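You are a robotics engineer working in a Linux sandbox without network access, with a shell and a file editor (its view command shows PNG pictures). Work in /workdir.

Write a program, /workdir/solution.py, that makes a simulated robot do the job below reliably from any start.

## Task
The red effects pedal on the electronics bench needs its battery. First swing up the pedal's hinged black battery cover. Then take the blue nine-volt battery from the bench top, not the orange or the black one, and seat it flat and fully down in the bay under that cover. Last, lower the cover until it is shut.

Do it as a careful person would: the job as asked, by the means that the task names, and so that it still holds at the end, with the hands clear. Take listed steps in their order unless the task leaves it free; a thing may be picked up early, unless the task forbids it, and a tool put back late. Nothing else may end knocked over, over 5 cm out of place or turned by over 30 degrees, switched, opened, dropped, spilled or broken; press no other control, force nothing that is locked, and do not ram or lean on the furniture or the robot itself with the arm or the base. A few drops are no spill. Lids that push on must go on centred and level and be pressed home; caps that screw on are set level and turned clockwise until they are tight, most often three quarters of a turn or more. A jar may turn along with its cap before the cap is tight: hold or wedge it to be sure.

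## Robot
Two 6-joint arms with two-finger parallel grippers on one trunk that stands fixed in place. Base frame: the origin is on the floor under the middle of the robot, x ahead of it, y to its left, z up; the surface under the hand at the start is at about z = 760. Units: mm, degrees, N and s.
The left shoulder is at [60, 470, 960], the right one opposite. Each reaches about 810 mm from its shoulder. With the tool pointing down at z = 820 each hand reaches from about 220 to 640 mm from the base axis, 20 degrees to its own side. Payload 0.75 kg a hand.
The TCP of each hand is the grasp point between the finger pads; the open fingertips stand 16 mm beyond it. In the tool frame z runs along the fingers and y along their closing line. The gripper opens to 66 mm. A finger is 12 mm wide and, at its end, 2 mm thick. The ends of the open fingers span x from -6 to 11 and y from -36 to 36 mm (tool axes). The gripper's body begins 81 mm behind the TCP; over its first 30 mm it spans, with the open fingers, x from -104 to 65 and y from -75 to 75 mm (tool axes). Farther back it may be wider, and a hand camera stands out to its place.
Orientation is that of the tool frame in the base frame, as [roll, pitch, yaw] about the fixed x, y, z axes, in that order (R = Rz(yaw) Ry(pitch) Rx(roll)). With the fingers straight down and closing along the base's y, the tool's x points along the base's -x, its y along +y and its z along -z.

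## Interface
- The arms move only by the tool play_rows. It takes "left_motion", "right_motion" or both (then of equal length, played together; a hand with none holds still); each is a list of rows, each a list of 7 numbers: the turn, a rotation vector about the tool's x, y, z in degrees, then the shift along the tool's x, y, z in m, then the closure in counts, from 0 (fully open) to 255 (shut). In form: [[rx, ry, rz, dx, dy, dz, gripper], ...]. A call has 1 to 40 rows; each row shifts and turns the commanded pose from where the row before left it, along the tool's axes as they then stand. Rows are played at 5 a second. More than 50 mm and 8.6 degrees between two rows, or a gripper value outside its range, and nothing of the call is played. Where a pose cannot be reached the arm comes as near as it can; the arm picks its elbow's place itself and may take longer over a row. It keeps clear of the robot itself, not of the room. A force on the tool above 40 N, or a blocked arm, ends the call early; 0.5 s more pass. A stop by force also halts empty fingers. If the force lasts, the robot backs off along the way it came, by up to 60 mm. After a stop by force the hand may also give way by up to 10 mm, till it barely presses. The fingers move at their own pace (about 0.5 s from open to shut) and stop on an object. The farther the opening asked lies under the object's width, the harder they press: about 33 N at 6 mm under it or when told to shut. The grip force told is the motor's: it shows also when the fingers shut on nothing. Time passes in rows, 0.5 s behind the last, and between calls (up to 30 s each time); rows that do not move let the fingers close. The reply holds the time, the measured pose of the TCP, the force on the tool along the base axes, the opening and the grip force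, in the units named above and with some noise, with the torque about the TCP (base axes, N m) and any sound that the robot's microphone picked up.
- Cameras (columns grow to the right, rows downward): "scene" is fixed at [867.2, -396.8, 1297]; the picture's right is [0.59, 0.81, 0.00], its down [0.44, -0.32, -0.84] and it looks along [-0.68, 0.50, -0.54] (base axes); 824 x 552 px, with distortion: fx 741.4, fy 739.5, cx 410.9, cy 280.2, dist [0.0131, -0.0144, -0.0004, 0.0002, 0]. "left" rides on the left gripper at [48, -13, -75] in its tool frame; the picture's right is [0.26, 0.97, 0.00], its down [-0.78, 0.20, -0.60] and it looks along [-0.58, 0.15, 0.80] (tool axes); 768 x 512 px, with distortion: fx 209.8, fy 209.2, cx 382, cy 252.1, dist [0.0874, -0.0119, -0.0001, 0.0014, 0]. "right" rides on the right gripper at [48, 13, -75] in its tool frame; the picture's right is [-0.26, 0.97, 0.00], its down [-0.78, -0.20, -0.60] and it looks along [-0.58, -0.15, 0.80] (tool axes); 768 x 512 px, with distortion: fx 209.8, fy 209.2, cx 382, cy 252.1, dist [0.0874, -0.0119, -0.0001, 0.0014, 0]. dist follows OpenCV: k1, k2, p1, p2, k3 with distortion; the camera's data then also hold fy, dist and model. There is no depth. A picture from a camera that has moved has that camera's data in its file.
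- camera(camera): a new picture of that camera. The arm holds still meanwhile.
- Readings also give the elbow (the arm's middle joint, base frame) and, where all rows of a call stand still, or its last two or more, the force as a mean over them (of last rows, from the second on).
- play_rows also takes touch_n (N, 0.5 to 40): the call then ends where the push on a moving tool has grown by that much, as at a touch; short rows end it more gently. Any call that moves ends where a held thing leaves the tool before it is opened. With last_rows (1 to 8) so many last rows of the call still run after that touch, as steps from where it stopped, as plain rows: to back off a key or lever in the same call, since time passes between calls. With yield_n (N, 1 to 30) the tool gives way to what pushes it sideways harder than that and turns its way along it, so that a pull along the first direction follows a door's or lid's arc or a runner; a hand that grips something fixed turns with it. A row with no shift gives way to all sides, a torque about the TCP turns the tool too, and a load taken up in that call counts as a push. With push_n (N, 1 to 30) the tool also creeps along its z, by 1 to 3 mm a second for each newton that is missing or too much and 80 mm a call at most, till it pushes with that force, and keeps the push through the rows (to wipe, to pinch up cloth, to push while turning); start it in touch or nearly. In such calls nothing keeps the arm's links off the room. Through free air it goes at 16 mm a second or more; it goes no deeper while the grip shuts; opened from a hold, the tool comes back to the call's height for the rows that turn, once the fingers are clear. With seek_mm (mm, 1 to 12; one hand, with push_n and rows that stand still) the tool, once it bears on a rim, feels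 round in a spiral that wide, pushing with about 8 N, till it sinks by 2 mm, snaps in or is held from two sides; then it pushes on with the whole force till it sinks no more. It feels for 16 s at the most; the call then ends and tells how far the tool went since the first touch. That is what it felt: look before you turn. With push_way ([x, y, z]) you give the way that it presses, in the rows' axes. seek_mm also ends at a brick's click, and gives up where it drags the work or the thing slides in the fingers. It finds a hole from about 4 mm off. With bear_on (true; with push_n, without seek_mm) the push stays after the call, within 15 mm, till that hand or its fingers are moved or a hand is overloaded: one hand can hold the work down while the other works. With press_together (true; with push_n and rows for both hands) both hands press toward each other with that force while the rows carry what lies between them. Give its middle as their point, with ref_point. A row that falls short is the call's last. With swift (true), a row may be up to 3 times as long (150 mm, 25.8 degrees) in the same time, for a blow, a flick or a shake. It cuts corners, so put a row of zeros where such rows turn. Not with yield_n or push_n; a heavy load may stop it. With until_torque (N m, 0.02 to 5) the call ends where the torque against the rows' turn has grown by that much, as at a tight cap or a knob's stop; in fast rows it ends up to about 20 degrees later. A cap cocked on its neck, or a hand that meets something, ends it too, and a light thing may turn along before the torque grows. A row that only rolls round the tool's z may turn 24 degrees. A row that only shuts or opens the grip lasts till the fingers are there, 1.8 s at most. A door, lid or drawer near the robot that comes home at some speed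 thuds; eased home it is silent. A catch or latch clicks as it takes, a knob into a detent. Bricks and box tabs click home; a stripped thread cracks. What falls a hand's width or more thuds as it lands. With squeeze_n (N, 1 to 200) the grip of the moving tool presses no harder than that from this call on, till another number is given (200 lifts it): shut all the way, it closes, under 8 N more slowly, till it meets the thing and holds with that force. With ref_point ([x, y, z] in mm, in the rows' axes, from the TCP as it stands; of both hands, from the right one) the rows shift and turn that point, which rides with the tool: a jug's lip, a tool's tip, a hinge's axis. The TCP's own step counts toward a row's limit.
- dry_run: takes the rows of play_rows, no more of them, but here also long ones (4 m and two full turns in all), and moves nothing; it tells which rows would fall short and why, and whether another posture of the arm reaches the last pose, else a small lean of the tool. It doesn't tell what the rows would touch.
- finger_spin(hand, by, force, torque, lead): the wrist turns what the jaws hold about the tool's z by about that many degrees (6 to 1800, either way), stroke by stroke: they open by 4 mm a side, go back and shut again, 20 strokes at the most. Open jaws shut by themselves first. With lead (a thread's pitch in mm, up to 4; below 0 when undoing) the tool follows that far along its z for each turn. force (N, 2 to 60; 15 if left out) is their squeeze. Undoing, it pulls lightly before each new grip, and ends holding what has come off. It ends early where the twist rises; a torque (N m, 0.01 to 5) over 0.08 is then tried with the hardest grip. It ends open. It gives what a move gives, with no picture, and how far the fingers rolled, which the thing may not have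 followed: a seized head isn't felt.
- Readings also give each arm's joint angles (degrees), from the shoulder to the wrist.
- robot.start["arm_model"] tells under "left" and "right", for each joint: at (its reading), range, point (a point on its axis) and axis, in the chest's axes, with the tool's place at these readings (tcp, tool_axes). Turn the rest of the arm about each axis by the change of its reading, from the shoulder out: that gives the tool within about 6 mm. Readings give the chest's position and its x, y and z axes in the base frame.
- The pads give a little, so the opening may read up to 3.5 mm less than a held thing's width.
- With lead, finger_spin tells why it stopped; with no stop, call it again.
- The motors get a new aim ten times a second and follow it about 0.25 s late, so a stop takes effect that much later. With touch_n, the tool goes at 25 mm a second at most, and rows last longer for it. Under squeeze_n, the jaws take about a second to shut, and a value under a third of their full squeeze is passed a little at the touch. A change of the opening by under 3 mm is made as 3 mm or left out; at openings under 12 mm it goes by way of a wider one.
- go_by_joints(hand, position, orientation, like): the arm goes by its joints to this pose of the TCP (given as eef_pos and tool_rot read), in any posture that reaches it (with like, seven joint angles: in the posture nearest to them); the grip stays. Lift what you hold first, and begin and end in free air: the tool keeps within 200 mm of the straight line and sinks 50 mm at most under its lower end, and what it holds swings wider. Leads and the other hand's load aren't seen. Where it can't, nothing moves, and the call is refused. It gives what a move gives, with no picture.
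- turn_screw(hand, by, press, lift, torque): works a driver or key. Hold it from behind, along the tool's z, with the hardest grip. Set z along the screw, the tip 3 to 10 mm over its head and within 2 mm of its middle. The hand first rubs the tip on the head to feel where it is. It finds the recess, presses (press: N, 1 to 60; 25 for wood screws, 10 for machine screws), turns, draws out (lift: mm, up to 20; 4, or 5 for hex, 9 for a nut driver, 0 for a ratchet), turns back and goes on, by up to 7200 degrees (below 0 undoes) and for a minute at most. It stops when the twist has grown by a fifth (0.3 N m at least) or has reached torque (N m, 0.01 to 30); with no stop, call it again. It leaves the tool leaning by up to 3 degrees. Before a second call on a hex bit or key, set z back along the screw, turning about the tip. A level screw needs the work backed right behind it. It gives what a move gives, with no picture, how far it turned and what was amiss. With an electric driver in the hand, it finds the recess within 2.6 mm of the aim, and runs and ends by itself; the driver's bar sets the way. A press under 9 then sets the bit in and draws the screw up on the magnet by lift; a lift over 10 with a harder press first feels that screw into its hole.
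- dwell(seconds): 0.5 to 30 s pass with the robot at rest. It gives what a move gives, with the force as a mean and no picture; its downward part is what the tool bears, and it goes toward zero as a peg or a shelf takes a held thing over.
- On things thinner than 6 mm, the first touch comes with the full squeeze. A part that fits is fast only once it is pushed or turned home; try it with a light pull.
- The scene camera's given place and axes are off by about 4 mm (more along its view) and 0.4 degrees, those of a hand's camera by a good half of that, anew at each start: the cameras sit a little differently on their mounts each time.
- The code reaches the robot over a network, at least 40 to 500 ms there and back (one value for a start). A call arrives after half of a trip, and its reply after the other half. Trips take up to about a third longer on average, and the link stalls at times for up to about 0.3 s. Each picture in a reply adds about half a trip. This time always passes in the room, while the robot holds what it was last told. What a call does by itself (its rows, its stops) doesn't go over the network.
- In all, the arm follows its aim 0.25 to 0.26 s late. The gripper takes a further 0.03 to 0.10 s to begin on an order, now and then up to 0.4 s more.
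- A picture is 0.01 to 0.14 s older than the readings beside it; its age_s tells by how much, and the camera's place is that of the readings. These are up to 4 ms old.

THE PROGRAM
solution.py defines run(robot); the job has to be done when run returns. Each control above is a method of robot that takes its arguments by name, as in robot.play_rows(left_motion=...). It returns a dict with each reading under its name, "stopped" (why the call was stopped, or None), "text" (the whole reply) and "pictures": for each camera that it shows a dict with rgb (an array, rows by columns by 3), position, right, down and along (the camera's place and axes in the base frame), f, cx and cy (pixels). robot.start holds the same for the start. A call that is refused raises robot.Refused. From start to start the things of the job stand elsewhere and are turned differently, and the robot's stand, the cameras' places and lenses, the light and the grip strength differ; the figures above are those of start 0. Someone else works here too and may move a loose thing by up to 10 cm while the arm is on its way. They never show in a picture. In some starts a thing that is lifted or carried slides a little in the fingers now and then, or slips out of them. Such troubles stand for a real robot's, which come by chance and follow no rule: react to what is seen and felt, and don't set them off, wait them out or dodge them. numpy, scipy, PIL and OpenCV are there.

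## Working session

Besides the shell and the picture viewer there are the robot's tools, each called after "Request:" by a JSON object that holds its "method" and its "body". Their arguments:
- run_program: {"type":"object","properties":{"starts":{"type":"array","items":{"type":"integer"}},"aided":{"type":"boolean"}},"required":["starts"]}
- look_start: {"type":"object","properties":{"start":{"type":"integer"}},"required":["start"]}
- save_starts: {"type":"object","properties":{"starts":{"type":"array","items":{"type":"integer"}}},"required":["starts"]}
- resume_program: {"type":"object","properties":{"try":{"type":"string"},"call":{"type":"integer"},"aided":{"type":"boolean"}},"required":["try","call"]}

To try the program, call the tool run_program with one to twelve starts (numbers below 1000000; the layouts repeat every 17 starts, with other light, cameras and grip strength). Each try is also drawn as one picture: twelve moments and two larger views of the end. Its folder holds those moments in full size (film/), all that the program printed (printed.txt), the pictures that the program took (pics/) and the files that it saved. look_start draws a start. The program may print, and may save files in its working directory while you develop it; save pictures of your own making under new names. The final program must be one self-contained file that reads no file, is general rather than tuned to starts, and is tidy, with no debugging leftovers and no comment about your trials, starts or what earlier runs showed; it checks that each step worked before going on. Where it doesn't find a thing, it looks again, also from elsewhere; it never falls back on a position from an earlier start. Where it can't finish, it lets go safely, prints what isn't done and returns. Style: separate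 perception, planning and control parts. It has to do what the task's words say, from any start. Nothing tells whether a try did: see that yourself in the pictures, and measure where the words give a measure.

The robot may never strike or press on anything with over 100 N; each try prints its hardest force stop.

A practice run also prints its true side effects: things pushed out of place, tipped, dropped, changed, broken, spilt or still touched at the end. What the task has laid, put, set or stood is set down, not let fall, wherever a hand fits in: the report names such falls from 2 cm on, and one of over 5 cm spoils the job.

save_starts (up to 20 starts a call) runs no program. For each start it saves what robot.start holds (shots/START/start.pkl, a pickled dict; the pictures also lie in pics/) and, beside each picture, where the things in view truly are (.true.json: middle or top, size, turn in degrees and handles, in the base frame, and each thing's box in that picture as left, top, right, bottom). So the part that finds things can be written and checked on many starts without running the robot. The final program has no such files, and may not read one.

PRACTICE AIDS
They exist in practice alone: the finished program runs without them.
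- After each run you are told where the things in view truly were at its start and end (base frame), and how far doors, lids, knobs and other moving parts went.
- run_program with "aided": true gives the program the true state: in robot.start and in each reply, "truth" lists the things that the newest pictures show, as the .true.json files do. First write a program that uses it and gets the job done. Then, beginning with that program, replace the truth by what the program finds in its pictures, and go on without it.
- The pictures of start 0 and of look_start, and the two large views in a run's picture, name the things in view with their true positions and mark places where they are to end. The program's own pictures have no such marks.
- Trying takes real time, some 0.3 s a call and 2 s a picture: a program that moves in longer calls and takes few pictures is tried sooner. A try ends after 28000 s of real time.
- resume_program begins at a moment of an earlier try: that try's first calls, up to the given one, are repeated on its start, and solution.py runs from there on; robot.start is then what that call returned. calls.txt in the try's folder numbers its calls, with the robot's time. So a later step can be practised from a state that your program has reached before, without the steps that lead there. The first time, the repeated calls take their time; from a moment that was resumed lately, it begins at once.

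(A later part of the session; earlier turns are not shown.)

```bash
cd /workdir/dev; cat p6_arm.py p7_job.py
```

```text
# ---------------------------------------------------------------------------
# Control
# ---------------------------------------------------------------------------

class Controls:
    """The robot, its newest readings and the poses that its hands were last told to take."""

    def __init__(self, robot):
        self.robot, self.readings = robot, dict(robot.start)
        self.commands = {side: self.pose(side) for side in SIDES}
        self.clicks = 0

    def pose(self, side):
        angles = Rotation.from_euler("xyz", self.readings[f"{side}_tool_rot"], degrees=True)
        return Pose(self.readings[f"{side}_eef_pos"], angles.as_matrix())

    def note(self, reply):
        """Keep a reply's readings; False if the call was stopped, which resets the commands."""
        self.readings.update(reply)
        self.clicks += "click" in str(reply.get("heard"))
        if reply["stopped"]:
            self.commands = {side: self.pose(side) for side in SIDES}
        return not reply["stopped"]

    def play(self, side, rows, end):
        self.commands[side] = end
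        return all(self.note(self.robot.play_rows(**{f"{side}_motion": rows[first:first + 40]}))
                   for first in range(0, len(rows), 40))

    def picture(self, camera):
        self.note(self.robot.dwell(seconds=0.5))
        return Picture(self.robot.camera(camera=camera)["pictures"][camera])


class Arm:
    """One arm with its camera, moved so that its joints' friction is made up for.

    A joint rests while its command is within a band around its angle, so each
    joint is commanded to the edge of that band in the way that it has to turn.
    The band's middle, the sag, is learnt from every free move.
    """

    BAND = np.array([0.15, 1.15, 0.4, 0.3, 0.22, 0.3])
    JITTER = np.array([0.07, 0.2, 0.25, 0.25, 0.22, 0.25])
    CARE = np.array([1.0, 1.0, 0.8, 0.5, 0.5, 0.5])
    STIFFNESS = np.array([4.0, 4.0, 6.0, 1.3, 4.0, 0.37])
    FIRST_DOUBT = np.array([1.0, 1.0, 1.3, 3.0, 2.0, 3.0])
    LATER_DOUBT = np.array([0.25, 0.3, 0.4, 0.6, 0.6, 0.6])

    def __init__(self, controls, side):
        start = controls.robot.start
        self.controls, self.side = controls, side
        self.nominal = self.linkage = Linkage(start, side)
        self.doubt = self.FIRST_DOUBT
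        self.closure = 0
        self.sag = np.array([0.0, -0.6, 0.1, -0.1, -0.1, 0.0])
        self.goal = self.joints()
        picture = Picture(start["pictures"][side])
        self.mount = find_mount(picture, controls.pose(side).inverse() @ picture.pose, self.opening())

    def read(self, name):
        return self.controls.readings[f"{self.side}_{name}"]

    def opening(self):
        return float(self.read("opening"))

    def joints(self):
        """The joint angles as read, made finer with the tool's reading."""
        coarse = np.array(self.read("joint angles"), float)[JOINTS]
        tool, slopes = self.nominal.jacobian(coarse)
        weight = np.array([1, 1, 1, 0.7, 0.7, 0.7])
        slopes = slopes * weight[:, None]
        return coarse + np.linalg.solve(slopes.T @ slopes + 0.2 * np.eye(6),
                                        slopes.T @ (tool.step_to(self.controls.pose(self.side)) * weight))

    def pose(self):
        """Where the tool truly is, as far as the pictures have shown."""
        return self.linkage.pose(self.joints())

    def points(self):
        return self.pose()(hand_points(round(self.opening())))

    def picture(self):
        picture = self.controls.picture(self.side)
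        picture.add_fingers(self.mount, self.opening())
        return picture

    def view(self, picture):
        """The view of a picture that was taken where the arm now is."""
        joints, linkage = self.joints(), self.linkage
        return View(picture, lambda errors: linkage.pose(joints + errors) @ self.mount, self.doubt)

    def correct(self, errors):
        """Take in the joints' errors that a picture has shown."""
        self.linkage, self.doubt = self.linkage.corrected(errors), self.LATER_DOUBT

    def lead(self):
        joints = self.joints()
        commanded = self.nominal.solve(self.controls.commands[self.side], joints)
        return np.zeros(6) if commanded is None else commanded - joints

    def lead_for(self, force, torque):
        """How far the command has to lead each joint for a force and a torque (N mm)."""
        slopes = self.linkage.jacobian(self.joints())[1]
        return (np.degrees(slopes[:3].T) @ force + slopes[3:].T @ torque) / 1000 / self.STIFFNESS

    def play(self, commands):
        """Play commanded joint angles as rows; False if the robot stopped early."""
        rows, pose = [], self.controls.commands[self.side]
        for joints in commands:
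            change = pose.step_to(self.nominal.pose(np.clip(joints, self.nominal.low + 0.2, self.nominal.high - 0.2)))
            count = int(max(np.linalg.norm(change[:3]) / 48, np.linalg.norm(change[3:]) / 8.3)) + 1
            for _ in range(count):
                shift, spin = pose.R.T @ change[:3] / count, pose.R.T @ change[3:] / count
                rows.append([*spin.tolist(), *(shift / 1000).tolist(), self.closure])
                pose = pose.nudged(change / count)
        done = self.controls.play(self.side, rows, pose)
        felt = -self.lead_for(self.read("contact_force"), 1000 * np.array(self.read("wrist_torque")))
        if np.abs(self.lead() - felt).max() > 4:
            # The robot has cut a row short, so its command is not the one that was sent.
            self.controls.commands[self.side] = self.nominal.pose(self.joints() + felt)
        return done

    def grip(self, opening):
        """Open or shut the fingers; returns the opening that they reach."""
        closure = int(np.clip(255 * (1 - opening / 66), 0, 255))
        if closure != self.closure:
            self.closure = closure
            self.controls.play(self.side, [[0, 0, 0, 0, 0, 0, closure]] * 3, self.controls.commands[self.side])
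        return self.opening()

    def follow(self, path, free=True):
        """Follow joint angles; free tells that nothing is touched at the end."""
        before = last = self.joints()
        way, commands = np.zeros(6), []
        driven = np.ptp(np.vstack([before, *path]), axis=0) > self.JITTER / 2
        for index, joints in enumerate(path):
            coming = path[min(index + 1, len(path) - 1)] - last
            way = np.where(np.abs(coming) > 0.02, np.sign(coming), way) * driven
            commands.append(joints + self.sag + way * self.BAND)
            last = joints
        self.goal = last
        done = self.play(commands + commands[-1:])
        if free:
            if not done or np.linalg.norm(self.miss()[:3]) > 25:
                raise Trouble(f"the {self.side} arm was stopped on its way")
            self.learn(way, before)

    def learn(self, way, before):
        """Correct the sag of the joints that were driven, by how they came to rest."""
        seen = np.clip(self.lead() - way * self.BAND - self.sag, -1.5, 1.5)
        moved = (self.joints() - before) * way > self.JITTER / 2
        self.sag = self.sag + np.where(moved, 0.4 * seen, 0.3 * way * self.JITTER)

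    def miss(self):
        return self.pose().step_to(self.linkage.pose(self.goal))

    def settle(self, tolerance=1.0, tries=10):
        """Close in on the goal, driving as few and as steady joints as will do."""
        for _ in range(tries):
            miss, joints = self.miss() * self.CARE, self.joints()
            if np.linalg.norm(miss) < tolerance:
                return
            slopes = self.linkage.jacobian(joints)[1] * self.CARE[:, None]
            risk = 0.35 * (np.linalg.norm(slopes, axis=0) * self.JITTER) ** 2
            options = []
            for chosen in np.array(list(itertools.product((0, 1), repeat=6)))[1:]:
                change = np.linalg.lstsq(slopes * chosen, miss, rcond=None)[0] * chosen
                options.append((((slopes @ change - miss) ** 2).sum() + risk @ chosen, change))
            change = cheapest(options, "settle")
            if not self.play([joints + change + self.sag + np.sign(change) * self.BAND]):
                break
            self.learn(np.sign(change), joints)
        if np.linalg.norm(self.miss() * self.CARE) > tolerance + 3:
            raise Trouble(f"something is in the {self.side} hand's way")

    def move(self, *targets, step=15.0, free=True):
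        """Go along straight lines through true poses."""
        path = [self.joints()]
        for target in targets:
            leg = self.linkage.line(path[-1], target, step)
            if leg is None:
                raise Trouble(f"the {self.side} arm cannot reach far enough")
            path += leg
        self.follow(path[1:], free)

    def push(self, force, torque=(0, 0, 0), shares=(0.5, 0.8, 1, 1)):
        """Press with shares of a force and a torque (N mm) in turn, as far as the shoulder's range allows."""
        joints, lead = self.joints(), self.lead_for(force, torque)
        lead += np.clip(lead, -self.BAND, self.BAND)
        lead *= min(1.0, (self.nominal.high[1] - 0.3 - joints[1] - self.sag[1]) / max(lead[1], 1e-6))
        self.play(joints + self.sag + np.outer(shares, lead))

    def relax(self):
        self.play([self.joints() + self.sag] * 2)

    def withdraw(self, distance):
        """Draw the fingers straight back."""
        self.move(self.pose() @ Pose((0, 0, -distance)), step=10, free=False)
class Job:
    """The steps of the job, each checked and tried again if it did not work."""

    def __init__(self, robot):
        self.controls = Controls(robot)
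        self.arms = {side: Arm(self.controls, side) for side in SIDES}
        self.arm, self.aligned = self.arms["left"], set()
        self.scene = Scene(Pose())

    def linkages(self):
        return {side: arm.linkage for side, arm in self.arms.items()}

    def other(self, arm):
        return next(other for other in self.arms.values() if other is not arm)

    # Moving in free air

    def travel(self, arm, target):
        room = Room(self.scene, self.other(arm).points())
        arm.follow(route(arm.linkage, room, arm.joints(), target, round(arm.opening())))

    def rest(self, arm):
        if np.linalg.norm(arm.pose().p - rest_pose(arm.side).p) > 50:
            self.travel(arm, rest_pose(arm.side))

    def use(self, side):
        """Go on with one arm: the other makes room, and a first look at the pedal shows this one's errors."""
        self.arm = self.arms[side]
        self.rest(self.other(self.arm))
        if side not in self.aligned:
            self.inspect()
            self.aligned.add(side)
        return self.arm

    # Looking

    def take_in(self, found):
        """Believe what a match shows, and keep the old belief about the rest."""
        if found.shows_pedal():
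            self.scene = self.scene.moved_to(found.scene.pedal)
        if found.shows_cover():
            self.scene = replace(self.scene, cover=found.scene.cover)
        if found.shows_battery():
            self.scene = replace(self.scene, battery=found.battery())

    def look(self, cover=2.0, battery=False):
        """Take in a picture from the hand; battery tells to search it for the battery if need be."""
        arm, picture = self.arm, self.arm.picture()
        found = locate(arm.view(picture), self.scene, cover)
        if found.shows_pedal():
            self.take_in(found)
            arm.correct(found.errors)
        if battery and not (found.shows_pedal() and found.shows_battery() and found.fit.share(BATTERY) > 0.85):
            again = find_battery(arm.view(picture), self.scene)
            if again:
                self.take_in(again)
                arm.correct(again.errors)
                return again
        return found

    def sight_pedal(self, **options):
        """Look, and make sure that the pedal is about where it was."""
        before = self.scene.pedal
        found = self.look(**options)
        if not found.shows_pedal():
            raise Trouble("the pedal is not to be seen")
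        if has_moved(before, self.scene.pedal):
            raise Trouble("the pedal has moved")
        return found

    def sight_battery(self):
        """Look, and make sure that the battery lies about where it did."""
        before = self.scene.battery
        if not self.look(battery=True).shows_battery():
            self.scene = replace(self.scene, battery=None)
            raise Trouble("the battery is not to be seen")
        if has_moved(before, self.scene.battery):
            raise Trouble("the battery has moved")

    def inspect(self):
        """Look at the pedal, its cover and the battery from the front."""
        for _ in range(2):
            self.travel(self.arm, plan_lookout(self.arm.linkage, self.arm.side, self.scene))
            self.arm.grip(66)
            found = self.look(battery=not is_seated(self.scene) or self.scene.cover > 60)
            if found.shows_cover():
                return found
            self.search(find_pedal, "pedal")
        raise Trouble("the pedal is not to be seen")

    def search(self, find, name):
        """Look for a thing with the scene camera, and then with each hand from several places."""
        def views():
            for arm in self.arms.values():
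                self.rest(arm)
            yield scene_view(self.controls.picture("scene"))
            for arm in self.arms.values():
                self.rest(self.other(arm))
                for pose in search_poses(arm.side):
                    self.travel(arm, pose)
                    yield arm.view(arm.picture())

        found = next(filter(None, (find(view, self.scene) for view in views())), None)
        if found is None:
            raise Trouble(f"the {name} is not to be found")
        self.take_in(found)
        self.rest(self.other(self.arm))

    def survey(self):
        """Find the pedal, and the battery if the scene camera sees it."""
        view = scene_view(Picture(self.controls.robot.start["pictures"]["scene"]))
        found = find_pedal(view, self.scene)
        if found:
            self.take_in(found)
        else:
            self.search(find_pedal, "pedal")
        found = find_battery(view, self.scene)
        if found:
            self.take_in(found)

    # Opening the cover

    def pry(self, stance):
        """Twist the hand, so that one finger lifts the tab while the other holds the pedal down."""
        def fingers():
            return arm.pose()(np.array([stance.lifter, stance.presser]))

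        def bear(force, torque, shares):
            lever = arm.pose().R @ stance.presser
            arm.push(-force * UP, np.cross(lever, -force * UP) + torque * self.scene.pedal.R[:, 1], shares)

        arm = self.arm
        arm.move(stance.astride(self.scene, 0), step=4, free=False)
        bear(14, 0, (0.5, 0.8, 1, 1))
        start, lifted, torque = fingers(), 0.0, 2000
        while lifted < 7:
            bear(min(26, 6 + torque / 130), torque, (0.55, 1, 1, 1, 0.45, 0.45))
            lifter, presser = fingers() - start
            if torque > 7000 or presser[2] > 3 or np.linalg.norm(presser) > 12:
                raise Trouble("the cover's catch does not give")
            torque += 1200 * (lifter[2] < lifted + 2)
            lifted = lifter[2]
        arm.relax()
        self.scene = replace(self.scene, cover=9.0)
        self.look(cover=5.0)

    def swing_up(self, stance, angle):
        way = np.linspace(self.scene.cover, angle, 6)[1:]
        self.arm.move(*(stance.astride(self.scene, between) for between in way), step=4, free=False)
        self.scene = replace(self.scene, cover=angle)
        self.look(cover=5.0)
        if self.scene.cover < angle - 12:
            raise Trouble("the cover has slipped off the finger")

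    def open_cover(self):
        stance = plan_opening(self.linkages(), self.scene)
        arm = self.use(stance.side)
        angle = self.scene.cover if self.scene.cover > 4 else 0.0
        self.travel(arm, (stance.astride(self.scene, angle, 3) @ Pose((0, 0, -40))).shifted(10 * UP))
        for back in (16, 0):
            self.sight_pedal()
            arm.move(stance.astride(self.scene, angle, 3) @ Pose((0, 0, -back)), step=5)
            arm.settle(1.5)
        if not angle:
            self.pry(stance)
        for angle in (30, 78, UPRIGHT):
            if self.scene.cover < angle:
                self.swing_up(stance, angle)
        arm.move(stance.astride(self.scene, self.scene.cover, 4), step=4, free=False)
        arm.withdraw(50)
        self.inspect()

    # Putting the battery in

    def pick(self, grasp):
        arm = self.use(grasp.side)
        arm.grip(66)
        self.travel(arm, grasp.on(self.scene.battery, 65))
        self.sight_battery()
        arm.grip(grasp.opening)
        arm.move(grasp.on(self.scene.battery, HOVER))
        arm.settle(1.5)
        self.sight_battery()
        arm.move(grasp.on(self.scene.battery), step=5)
        arm.settle(1.5)
        if abs(arm.grip(0) - grasp.width) > 5:
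            arm.grip(grasp.opening)
            raise Trouble("the battery is not in the fingers")
        grip = arm.pose().inverse() @ self.scene.battery
        grip.p[1] = 0
        self.scene = replace(self.scene, battery=grip, held=True)

    def in_hand(self):
        """The pose of the held battery."""
        if self.arm.opening() < BATTERY_SIZE[2] - 5:
            raise Trouble("the battery has slipped out of the fingers")
        return self.arm.pose() @ self.scene.battery

    def carry(self, goal):
        self.arm.move(*carrying_way(self.scene, self.arm.side, self.scene.battery, self.in_hand(), goal), step=10)

    def bring(self, goal, **options):
        self.in_hand()
        self.arm.move(goal @ self.scene.battery.inverse(), **options)

    def lower(self, goal):
        """Set the held battery down with a light push; False if it stays too high."""
        self.bring(goal.shifted(-2 * UP), step=4, free=False)
        self.arm.push(-3 * UP)
        return self.in_hand().p[2] < goal.p[2] + 5

    def let_go(self, height, gap):
        battery = self.in_hand()
        self.arm.relax()
        self.arm.grip(self.arm.opening() + gap)
        self.scene = replace(self.scene, battery=on_bench(battery).shifted(height * UP), held=False)
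        self.arm.move(self.arm.pose().shifted(30 * UP), step=7, free=False)
        self.arm.grip(66)

    def stage(self, goal):
        """Lay the battery on the bench."""
        self.carry(goal.shifted(CARRY * UP))
        self.look(battery=True)
        self.lower(goal)
        self.let_go(0, 14)

    def insert(self, skew):
        def over_bay(height):
            return in_bay(self.scene, skew).shifted(height * UP)

        self.carry(before_pedal(self.scene, over_bay(20)))
        self.sight_pedal(battery=True)
        for _ in range(3):
            self.bring(over_bay(19), step=8)
            self.arm.settle(1.5)
            self.sight_pedal(battery=True)
            self.bring(over_bay(14), step=4)
            self.arm.settle(1.0)
            if self.lower(over_bay(0)):
                self.let_go(BAY_FLOOR[2], 4)
                if not self.inspect().shows_battery():
                    self.scene = replace(self.scene, battery=None)
                return
        raise Trouble("the battery does not go into the bay")

    def move_battery(self):
        """Put the battery into the bay, or lay it so that it can be put there next."""
        if self.scene.battery is None:
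            self.search(find_battery, "battery")
            if self.scene.is_loaded():
                self.inspect()
                return
        grasp, onward = plan_transfer(self.linkages(), self.scene)
        self.pick(grasp)
        if isinstance(onward, Pose):
            self.stage(onward)
        else:
            self.insert(onward)

    # Shutting the cover

    def shut_cover(self):
        stance = plan_shutting(self.linkages(), self.scene)
        arm = self.use(stance.side)
        start = self.scene.cover + BEHIND
        self.travel(arm, stance.behind_cover(self.scene, start) @ Pose((0, 0, -70)))
        self.sight_pedal()
        arm.grip(0)
        arm.move(stance.behind_cover(self.scene, start), step=8)
        clicks = self.controls.clicks
        arm.move(*(stance.behind_cover(self.scene, angle) for angle in np.linspace(start, 12, 10)), step=5, free=False)
        arm.move(stance.behind_cover(self.scene, 0), step=2, free=False)
        self.scene = replace(self.scene, cover=0.0)
        for force in (6, 11, 17, 24, 32, 41, 50):
            if self.controls.clicks == clicks:
                arm.push(-force * UP, shares=(0.6, 1, 1, 1, 0.3))
        arm.relax()
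        arm.move(arm.pose().shifted(40 * UP))
        self.inspect()

    # Trying again

    def free_hand(self):
        """After a mishap: set down what is held, and draw the hand away."""
        arm = self.arm
        arm.relax()
        if self.scene.held and arm.opening() > BATTERY_SIZE[2] - 5:
            self.stage(on_bench(before_pedal(self.scene, self.in_hand())))
        else:
            if self.scene.held:
                self.scene = replace(self.scene, battery=None, held=False)
            arm.withdraw(45)

    def persist(self, step, is_done, tries):
        """Repeat a step until what is seen shows it done."""
        reason = "it did not work"
        for _ in range(tries):
            if is_done(self.scene):
                return
            try:
                step()
            except Trouble as trouble:
                reason = str(trouble)
                self.free_hand()
                self.inspect()
        if not is_done(self.scene):
            raise Trouble(reason)


def run(robot):
    job = Job(robot)
    steps = [("open the cover", job.open_cover, is_open, 4),
             ("seat the battery", job.move_battery, is_seated, 12),
             ("shut the cover", job.shut_cover, is_shut, 3)]
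    try:
        job.survey()
        while steps:
            job.persist(*steps[0][1:])
            steps.pop(0)
    except (Trouble, robot.Refused) as trouble:
        print(f"Not done: {', '.join(step[0] for step in steps)} ({trouble}).")
    for arm in job.arms.values():
        with suppress(Trouble, robot.Refused):
            job.rest(arm)
```

```bash
cd /workdir/dev; cat p0_head.py p1_model.py p2_see.py
```

```text
"""Put the blue nine-volt battery into the red effects pedal.

One hand comes from the side, holds the pedal down with one finger, lifts the
cover's tab out of its catch with the other and swings the cover up. The battery is taken by its two ends, turned so that its
terminals face the contacts, and set into the bay. Then the cover is lowered
and pressed home. The arms' readings are some millimetres and degrees off, so
every contact is aimed with a picture from the hand that makes it.

Units are mm, degrees and N. The pedal's frame has its origin on the bench
under the pedal's middle, x from the cover towards the knobs, and z up.
"""

import copy
import itertools
from contextlib import suppress
from dataclasses import dataclass, replace
from functools import lru_cache

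import cv2
import numpy as np
from scipy.spatial import cKDTree
from scipy.spatial.transform import Rotation


# ---------------------------------------------------------------------------
# Geometry
# ---------------------------------------------------------------------------

UP = np.array([0.0, 0.0, 1.0])


def unit(v):
    v = np.asarray(v, float)
    return v / np.linalg.norm(v, axis=-1, keepdims=True)


def turn(vector):
    """Rotation matrix of a rotation vector in degrees."""
    return cv2.Rodrigues(np.radians(np.asarray(vector, float)))[0]


def turn_of(matrix):
    """Rotation vector in degrees of a rotation matrix."""
    return Rotation.from_matrix(matrix).as_rotvec(degrees=True)


def wrap(angle):
    return (angle + 180.0) % 360.0 - 180.0


def box_points(low, high, spacing):
    """Points on the faces of a box."""
    axes = [np.linspace(a, b, int(np.ceil((b - a) / spacing)) + 1) for a, b in zip(low, high)]
    points = np.stack(np.meshgrid(*axes), -1).reshape(-1, 3)
    return points[((points == low) | (points == high)).any(1)]


class Pose:
    """A rigid placement: position p and rotation matrix R."""

    def __init__(self, p=(0, 0, 0), R=np.eye(3)):
        self.p = np.array(p, float)
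        self.R = np.array(R, float)

    @staticmethod
    def flat(x, y, z, yaw):
        return Pose((x, y, z), turn((0, 0, yaw)))

    def __matmul__(self, other):
        return Pose(self.p + self.R @ other.p, self.R @ other.R)

    def __call__(self, points):
        return np.asarray(points, float) @ self.R.T + self.p

    def inverse(self):
        return Pose(-self.R.T @ self.p, self.R.T)

    def shifted(self, shift):
        return Pose(self.p + shift, self.R)

    def nudged(self, step):
        """Shifted by step[:3] and turned about its own origin by step[3:]."""
        return Pose(self.p + step[:3], turn(step[3:6]) @ self.R)

    def step_to(self, other):
        return np.r_[other.p - self.p, turn_of(other.R @ self.R.T)]

    @property
    def yaw(self):
        return np.degrees(np.arctan2(self.R[1, 0], self.R[0, 0]))

    @property
    def tilt(self):
        return np.degrees(np.arccos(np.clip(self.R[2, 2], -1, 1)))


@dataclass
class Block:
    """A box with rounded edges, in the frame of the thing it belongs to."""

    low: tuple
    high: tuple
    radius: float
    colour: str


BENCH_Z = 760.0
PEDAL_TOP = 44.0
HINGE = np.array([-12.0, 0.0, 43.0])
BAY_FLOOR = np.array([-43.0, 0.0, 18.0])
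BAY_SIZE = np.array([32.0, 54.0, 10.0])
BATTERY_SIZE = np.array([45.0, 26.0, 17.0])

PEDAL_BLOCKS = [
    Block((-75.3, -42.5, 0), (75, 42.5, 18), 6.0, "red"),
    Block((-9, -42.5, 18), (75, 42.5, 44), 2.0, "red"),
    Block((-73, 38.5, 18), (-12, 42.5, 38.5), 1.5, "red"),
    Block((-73, -42.5, 18), (-12, -38.5, 38.5), 1.5, "red"),
    Block((-63, -31, 18), (-59.2, 31, 27.7), 0.4, "black"),
    Block((-27.2, -31, 18), (-23.4, 31, 27.7), 0.4, "black"),
    Block((-63, 27.2, 18), (-23.4, 31, 27.7), 0.4, "black"),
    Block((-63, -31, 18), (-23.4, -27.2, 27.7), 0.4, "black"),
    Block((7, -7, 44), (21, 7, 56), 0.0, "control"),
    Block((37, -31, 44), (55, -13, 62), 0.0, "control"),
    Block((37, 13, 44), (55, 31, 62), 0.0, "control"),
]
COVER_BLOCKS = [
    Block((-68, -42.5, -2.5), (0, 42.5, 0.3), 0.6, "red"),
    Block((-78, -14.8, -3.3), (-67, 14.8, 0.7), 1.0, "black"),
]
BATTERY_BLOCKS = [Block(-BATTERY_SIZE / 2, BATTERY_SIZE / 2, 1.5, "blue")]


def cover_pose(angle):
    """The cover's frame, which lies on the hinge, in the pedal's frame."""
    return Pose(HINGE, turn((0, angle, 0)))


# The edges that bound a finger as the hand's camera sees it, in the tool's
# frame, with y counted from the finger's pad.
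FINGER_EDGE = np.array([[17.5, 13.9, -20], [9.6, 0.05, 16.4], [0, -0.45, 15.3], [-18.7, 4.4, -40]])

# A finger's cross-section at three places along the tool's z (z, from x, to x,
# thickness), and the rest of the hand: rail, wrist and the parts on either side.
FINGER_SECTIONS = np.array([[-80, -22, 28, 25], [-40, -19, 22, 21], [16, 0, 10, 2]], float)
HAND_BOXES = [((-22, -75, -115), (28, 75, -81)), ((-30, -35, -230), (30, 35, -115)),
              ((31, -28, -100), (65, 28, -70)), ((-104, -24, -140), (-40, 24, -85))]


def finger_edges(opening):
    return [(FINGER_EDGE + (0, opening / 2, 0)) * (1, sign, 1) for sign in (-1, 1)]


# ---------------------------------------------------------------------------
# Perception
# ---------------------------------------------------------------------------

class Picture:
    """A picture with its lens; pose is the camera's place as it was told."""

    def __init__(self, data):
        axes = np.column_stack([data["right"], data["down"], data["along"]])
        self.pose = Pose(data["position"], Rotation.from_matrix(axes).as_matrix())
        self.focal = np.array([data["f"], data.get("fy", data["f"])], float)
        self.centre = np.array([data["cx"], data["cy"]], float)
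        self.dist = np.array(data.get("dist", np.zeros(5)), float)
        self.rgb = cv2.GaussianBlur(np.asarray(data["rgb"], np.float32), (0, 0), 0.7)
        self.size = np.array(self.rgb.shape[1::-1])
        self.screens, self.mount, self.opening = [], None, 0.0

    def add_fingers(self, mount, opening):
        """Note where the fingers of the camera's own hand block its view."""
        self.mount, self.opening = mount, opening
        for corners in map(mount.inverse(), finger_edges(opening)):
            sides = unit(np.cross(corners[:-1], corners[1:]))
            self.screens.append(sides * np.sign(sides @ corners.mean(0))[:, None])

    def screened(self, points):
        hidden = np.zeros(len(points), bool)
        for sides in self.screens:
            hidden |= (unit(points) @ sides.T > -0.015).all(1)
        if self.opening > 22:
            hidden &= np.abs(self.mount(points)[:, 1]) > self.opening / 2 + 2
        return hidden

    def project(self, points):
        """Pixels of points in the camera's frame; far outside if not in view."""
        depth = points[..., 2]
        x, y = np.moveaxis(points[..., :2] / np.maximum(depth, 1e-3)[..., None], -1, 0)
        r2 = x * x + y * y
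        behind = (depth < 5) | (r2 > 4.5)
        r2 = np.minimum(r2, 4.5)
        k1, k2, p1, p2, k3 = self.dist
        gain = 1 + r2 * (k1 + r2 * (k2 + r2 * k3))
        bent = np.stack([x * gain + 2 * p1 * x * y + p2 * (r2 + 2 * x * x),
                         y * gain + p1 * (r2 + 2 * y * y) + 2 * p2 * x * y], -1)
        return np.where(behind[..., None], -1e3, bent * self.focal + self.centre)

    def rays(self, pixels):
        """Directions of pixels in the camera's frame."""
        lens = np.array([[self.focal[0], 0, self.centre[0]], [0, self.focal[1], self.centre[1]], [0, 0, 1]])
        flat = cv2.undistortPointsIter(np.asarray(pixels, float).reshape(-1, 1, 2), lens, self.dist,
                                       None, None, (cv2.TERM_CRITERIA_COUNT, 30, 0)).reshape(-1, 2)
        return unit(np.c_[flat, np.ones(len(flat))])

    def inside(self, pixels, margin=3):
        return ((pixels > margin) & (pixels < self.size - 1 - margin)).all(-1)

    def sample(self, pixels):
        grid = pixels.reshape(-1, pixels.shape[-2], 2).astype(np.float32)
        colours = cv2.remap(self.rgb, grid[..., 0], grid[..., 1], cv2.INTER_LINEAR,
                            borderMode=cv2.BORDER_REPLICATE)
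        return colours.reshape(pixels.shape[:-1] + (3,))


# For the colour in front and the colour behind an outline: the mix of red,
# green and blue that falls on crossing that outline outwards.
CONTRAST = {
    ("red", "bench"): (0.5, -1.0, 0.5),
    ("red", "black"): (0.8, -0.6, 0.0),
    ("black", "red"): (-0.8, 0.6, 0.0),
    ("black", "bench"): (-0.6, -0.1, 0.3),
    ("blue", "bench"): (-0.5, 0.0, 0.5),
    ("blue", "red"): (-0.5, 0.0, 0.5),
    ("blue", "black"): (-0.5, 0.0, 0.5),
    ("red", "blue"): (0.5, 0.0, -0.5),
    ("black", "blue"): (0.5, 0.0, -0.5),
}


@dataclass
class Outline:
    """Points on the outlines of some bodies, each in its body's frame and good to about grain."""

    body: np.ndarray
    point: np.ndarray
    tangent: np.ndarray
    normal: np.ndarray
    contrast: np.ndarray
    grain: float = 0.65

    def select(self, keep):
        return Outline(self.body[keep], self.point[keep], self.tangent[keep],
                       self.normal[keep], self.contrast[keep], self.grain)

    def placed(self, poses, offset=0.0):
        """The points in the camera's frame, given the bodies' poses in it."""
        points = self.point + offset
        for index, pose in enumerate(poses):
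            mine = self.body == index
            points[mine] = pose(points[mine])
        return points

    def in_picture(self, picture, poses):
        """Pixels of the points, and outward normals there that are a pixel or a grain long."""
        points = self.placed(poses)
        pixels = picture.project(points)
        along = picture.project(self.placed(poses, 0.2 * self.tangent)) - pixels
        out = picture.project(self.placed(poses, 0.2 * self.normal)) - pixels
        normals = along[:, ::-1] * (1, -1) / (np.linalg.norm(along, axis=1, keepdims=True) + 1e-9)
        length = np.maximum(1, self.grain * picture.focal[0] / np.linalg.norm(points, axis=1))
        return pixels, normals * (length * np.sign((normals * out).sum(1)))[:, None]


def block_outline(block, eye, spacing):
    """Points, tangents and normals along a block's outline as seen from eye."""
    low, high = np.add(block.low, block.radius), np.subtract(block.high, block.radius)
    found = []
    for axis in range(3):
        a, b = (axis + 1) % 3, (axis + 2) % 3
        for signs in itertools.product((-1, 1), repeat=2):
            corner = np.where(np.array(signs) > 0, high[[a, b]], low[[a, b]])
            towards = (eye[[a, b]] - corner) * signs
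            if towards[0] * towards[1] >= 0:
                continue
            normal = np.zeros(3)
            normal[[a, b]] = unit(np.abs(towards[::-1])) * signs
            count = max(1, round((high[axis] - low[axis]) / spacing))
            points = np.zeros((count, 3))
            points[:, [a, b]] = corner
            points[:, axis] = low[axis] + (np.arange(count) + 0.5) / count * (high[axis] - low[axis])
            found += [(p + block.radius * normal, np.eye(3)[axis], normal) for p in points]
    return found


def first_hits(bodies, poses, rays):
    """For rays from the camera: the distance to the first block hit, and its colour."""
    nearest = np.full(len(rays), np.inf)
    colour = np.full(len(rays), "bench", object)
    for blocks, pose in zip(bodies, poses):
        eye, ways = pose.inverse().p, rays @ pose.R + 1e-12
        for block in blocks:
            trim = 0.3 * block.radius
            ends = (np.array([np.add(block.low, trim), np.subtract(block.high, trim)])[:, None] - eye) / ways
            enter, leave = ends.min(0).max(1), ends.max(0).min(1)
            hit = (enter < leave) & (enter > 0) & (enter < nearest)
            nearest[hit], colour[hit] = enter[hit], block.colour
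    return nearest, colour


def visible_outline(picture, bodies, poses, spacing=2.5):
    """The outlines of the bodies that should show as a change of colour."""
    rows = [(index, *sample, block.colour)
            for index, (blocks, pose) in enumerate(zip(bodies, poses)) for block in blocks
            for sample in block_outline(block, pose.inverse().p, spacing)]
    body, point, tangent, normal, colour = map(np.array, zip(*rows))
    outline = Outline(body, point, tangent, normal, np.zeros((len(body), 3)))
    points = outline.placed(poses)
    distance = np.linalg.norm(points, axis=1)
    pixel = (distance / picture.focal[0])[:, None]
    margin = np.maximum(1.2 * pixel, 1.0)
    _, before = first_hits(bodies, poses, unit(outline.placed(poses, -1.5 * margin * normal)))
    reach, behind = first_hits(bodies, poses, unit(outline.placed(poses, margin * normal)))
    _, beyond = first_hits(bodies, poses, unit(outline.placed(poses, 2 * margin * normal)))
    clear, _ = first_hits(bodies, poses, unit(points))
    pixels = picture.project(points)
    keep = picture.inside(pixels) & (before == colour) & (behind == beyond) & (clear > distance - 2.5)
    keep &= (reach > distance - 6 * margin[:, 0]) & ~picture.screened(points)
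    for index in np.flatnonzero(keep):
        outline.contrast[index] = CONTRAST.get((colour[index], behind[index]), 0)
    return outline.select(keep & outline.contrast.any(1))


def find_edges(picture, outline, poses, reach):
    """Search across the outline; returns edge pixels, normals and edge strengths."""
    pixels, normals = outline.in_picture(picture, poses)
    steps = np.arange(-reach - 1.5, reach + 1.6, 0.5)
    lines = pixels[:, None] + steps[:, None] * normals[:, None]
    aside = normals[:, None, ::-1] * (1, -1)
    colours = sum(picture.sample(lines + k * aside) for k in (-1, 0, 1)) / 3
    profile = (colours * outline.contrast[:, None]).sum(-1)
    fall, steps = profile[:, :-4] - profile[:, 4:], steps[2:-2]
    peaks = (fall[:, 1:-1] >= fall[:, :-2]) & (fall[:, 1:-1] > fall[:, 2:])
    merit = np.sqrt(np.maximum(fall[:, 1:-1], 0)) * peaks * np.exp(-0.5 * (steps[1:-1] / reach) ** 2)
    best, rows = merit.argmax(1) + 1, np.arange(len(pixels))
    left, top, right = fall[rows, best - 1], fall[rows, best], fall[rows, best + 1]
    offset = steps[best] + 0.25 * np.clip((right - left) / np.maximum(2 * top - left - right, 1e-6), -1, 1)
    return pixels + offset[:, None] * normals, normals, np.where(merit.max(1) > 0, top, 0)


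@dataclass
class Fit:
    """Fitted values, and for each outline point its body and whether it lies on an edge."""

    values: np.ndarray
    body: np.ndarray
    agrees: np.ndarray

    def count(self, *bodies):
        return int(self.agrees[np.isin(self.body, bodies)].sum())

    def share(self, *bodies):
        return self.count(*bodies) / max(np.isin(self.body, bodies).sum(), 1)


def refine(picture, outline, poses_at, values, spread, edges, normals, trust, reach):
    """Values that bring the outline's points nearer to their edges, and how far off each then is.

    poses_at(values) gives the bodies' poses in the camera's frame. The values
    are expected within about spread of zero.
    """
    def misfit(at):
        return ((picture.project(outline.placed(poses_at(at))) - edges) * normals).sum(1)

    error = misfit(values)
    slopes = np.column_stack([(misfit(values + 0.02 * way) - error) / 0.02 for way in np.eye(len(values))])
    slopes[np.abs(slopes).max(1) > 100] = 0
    change = np.zeros(len(values))
    for width in np.geomspace(reach, max(0.6, reach / 5), 6):
        weight = trust / (1 + ((error + slopes @ change) / width) ** 2) ** 2 / 2.0
        information = slopes.T @ (weight[:, None] * slopes) + np.diag(spread ** -2)
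        change = -np.linalg.solve(information, slopes.T @ (weight * error) + values / spread ** 2)
    return values + change, misfit(values + change)


def fit_patch(picture, outline_at, poses_at, spread, patch):
    """Find the values for which the outline reaches as far as a patch of pixels does, in every direction."""
    angles = np.radians(np.arange(0, 360, 15))
    ways = np.c_[np.cos(angles), np.sin(angles)]
    extremes, values = patch[(patch @ ways.T).argmax(0)], np.zeros(len(spread))
    for reach in (400, 200, 100, 50, 25, 15):
        outline = outline_at(poses_at(values))
        if len(outline.body) < 8:
            break
        outline = outline.select((picture.project(outline.placed(poses_at(values))) @ ways.T).argmax(0))
        values, _ = refine(picture, outline, poses_at, values, spread, extremes, ways, 0.15, reach)
    return values


def fit_outline(picture, outline_at, poses_at, spread, values, reaches=(9, 6, 4, 3, 2, 2)):
    """Find the values, near those given, for which the outline lies on the picture's edges."""
    for reach in reaches:
        outline = outline_at(poses_at(values))
        if len(outline.body) < 8:
            return Fit(values, outline.body, np.zeros(len(outline.body), bool))
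        edges, normals, strength = find_edges(picture, outline, poses_at(values), reach)
        normals /= (normals * normals).sum(1, keepdims=True) + 1e-9
        trust = np.clip((strength - 2.5) / 8, 0, 1)
        values, misfit = refine(picture, outline, poses_at, values, spread, edges, normals, trust, reach)
    return Fit(values, outline.body, (np.abs(misfit) < 1.2) & (trust > 0.15))


def finger_outline(opening):
    rows = []
    for corners in finger_edges(opening):
        for start, end, count in zip(corners[:-1], corners[1:], (20, 6, 24)):
            tangent, away = unit(end - start), (start + end) / 2 - corners.mean(0)
            normal = unit(away - tangent * (away @ tangent))
            rows += [(0, start + share * (end - start), tangent, normal, (-0.6, -0.3, 0.0))
                     for share in np.linspace(0, 1, count + 2)[1:-1]]
    return Outline(*map(np.array, zip(*rows)), grain=0.0)


def find_mount(picture, told, opening):
    """The camera's true pose on the hand, from where it sees the fingers."""
    outline = finger_outline(opening)
    fit = fit_outline(picture, lambda poses: outline, lambda values: [told.nudged(values).inverse()],
                      np.repeat((3, 0.3), 3), np.zeros(6), reaches=(22, 14, 9, 6, 4, 3, 2))
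    return told.nudged(fit.values) if fit.share(0) > 0.5 else told
```

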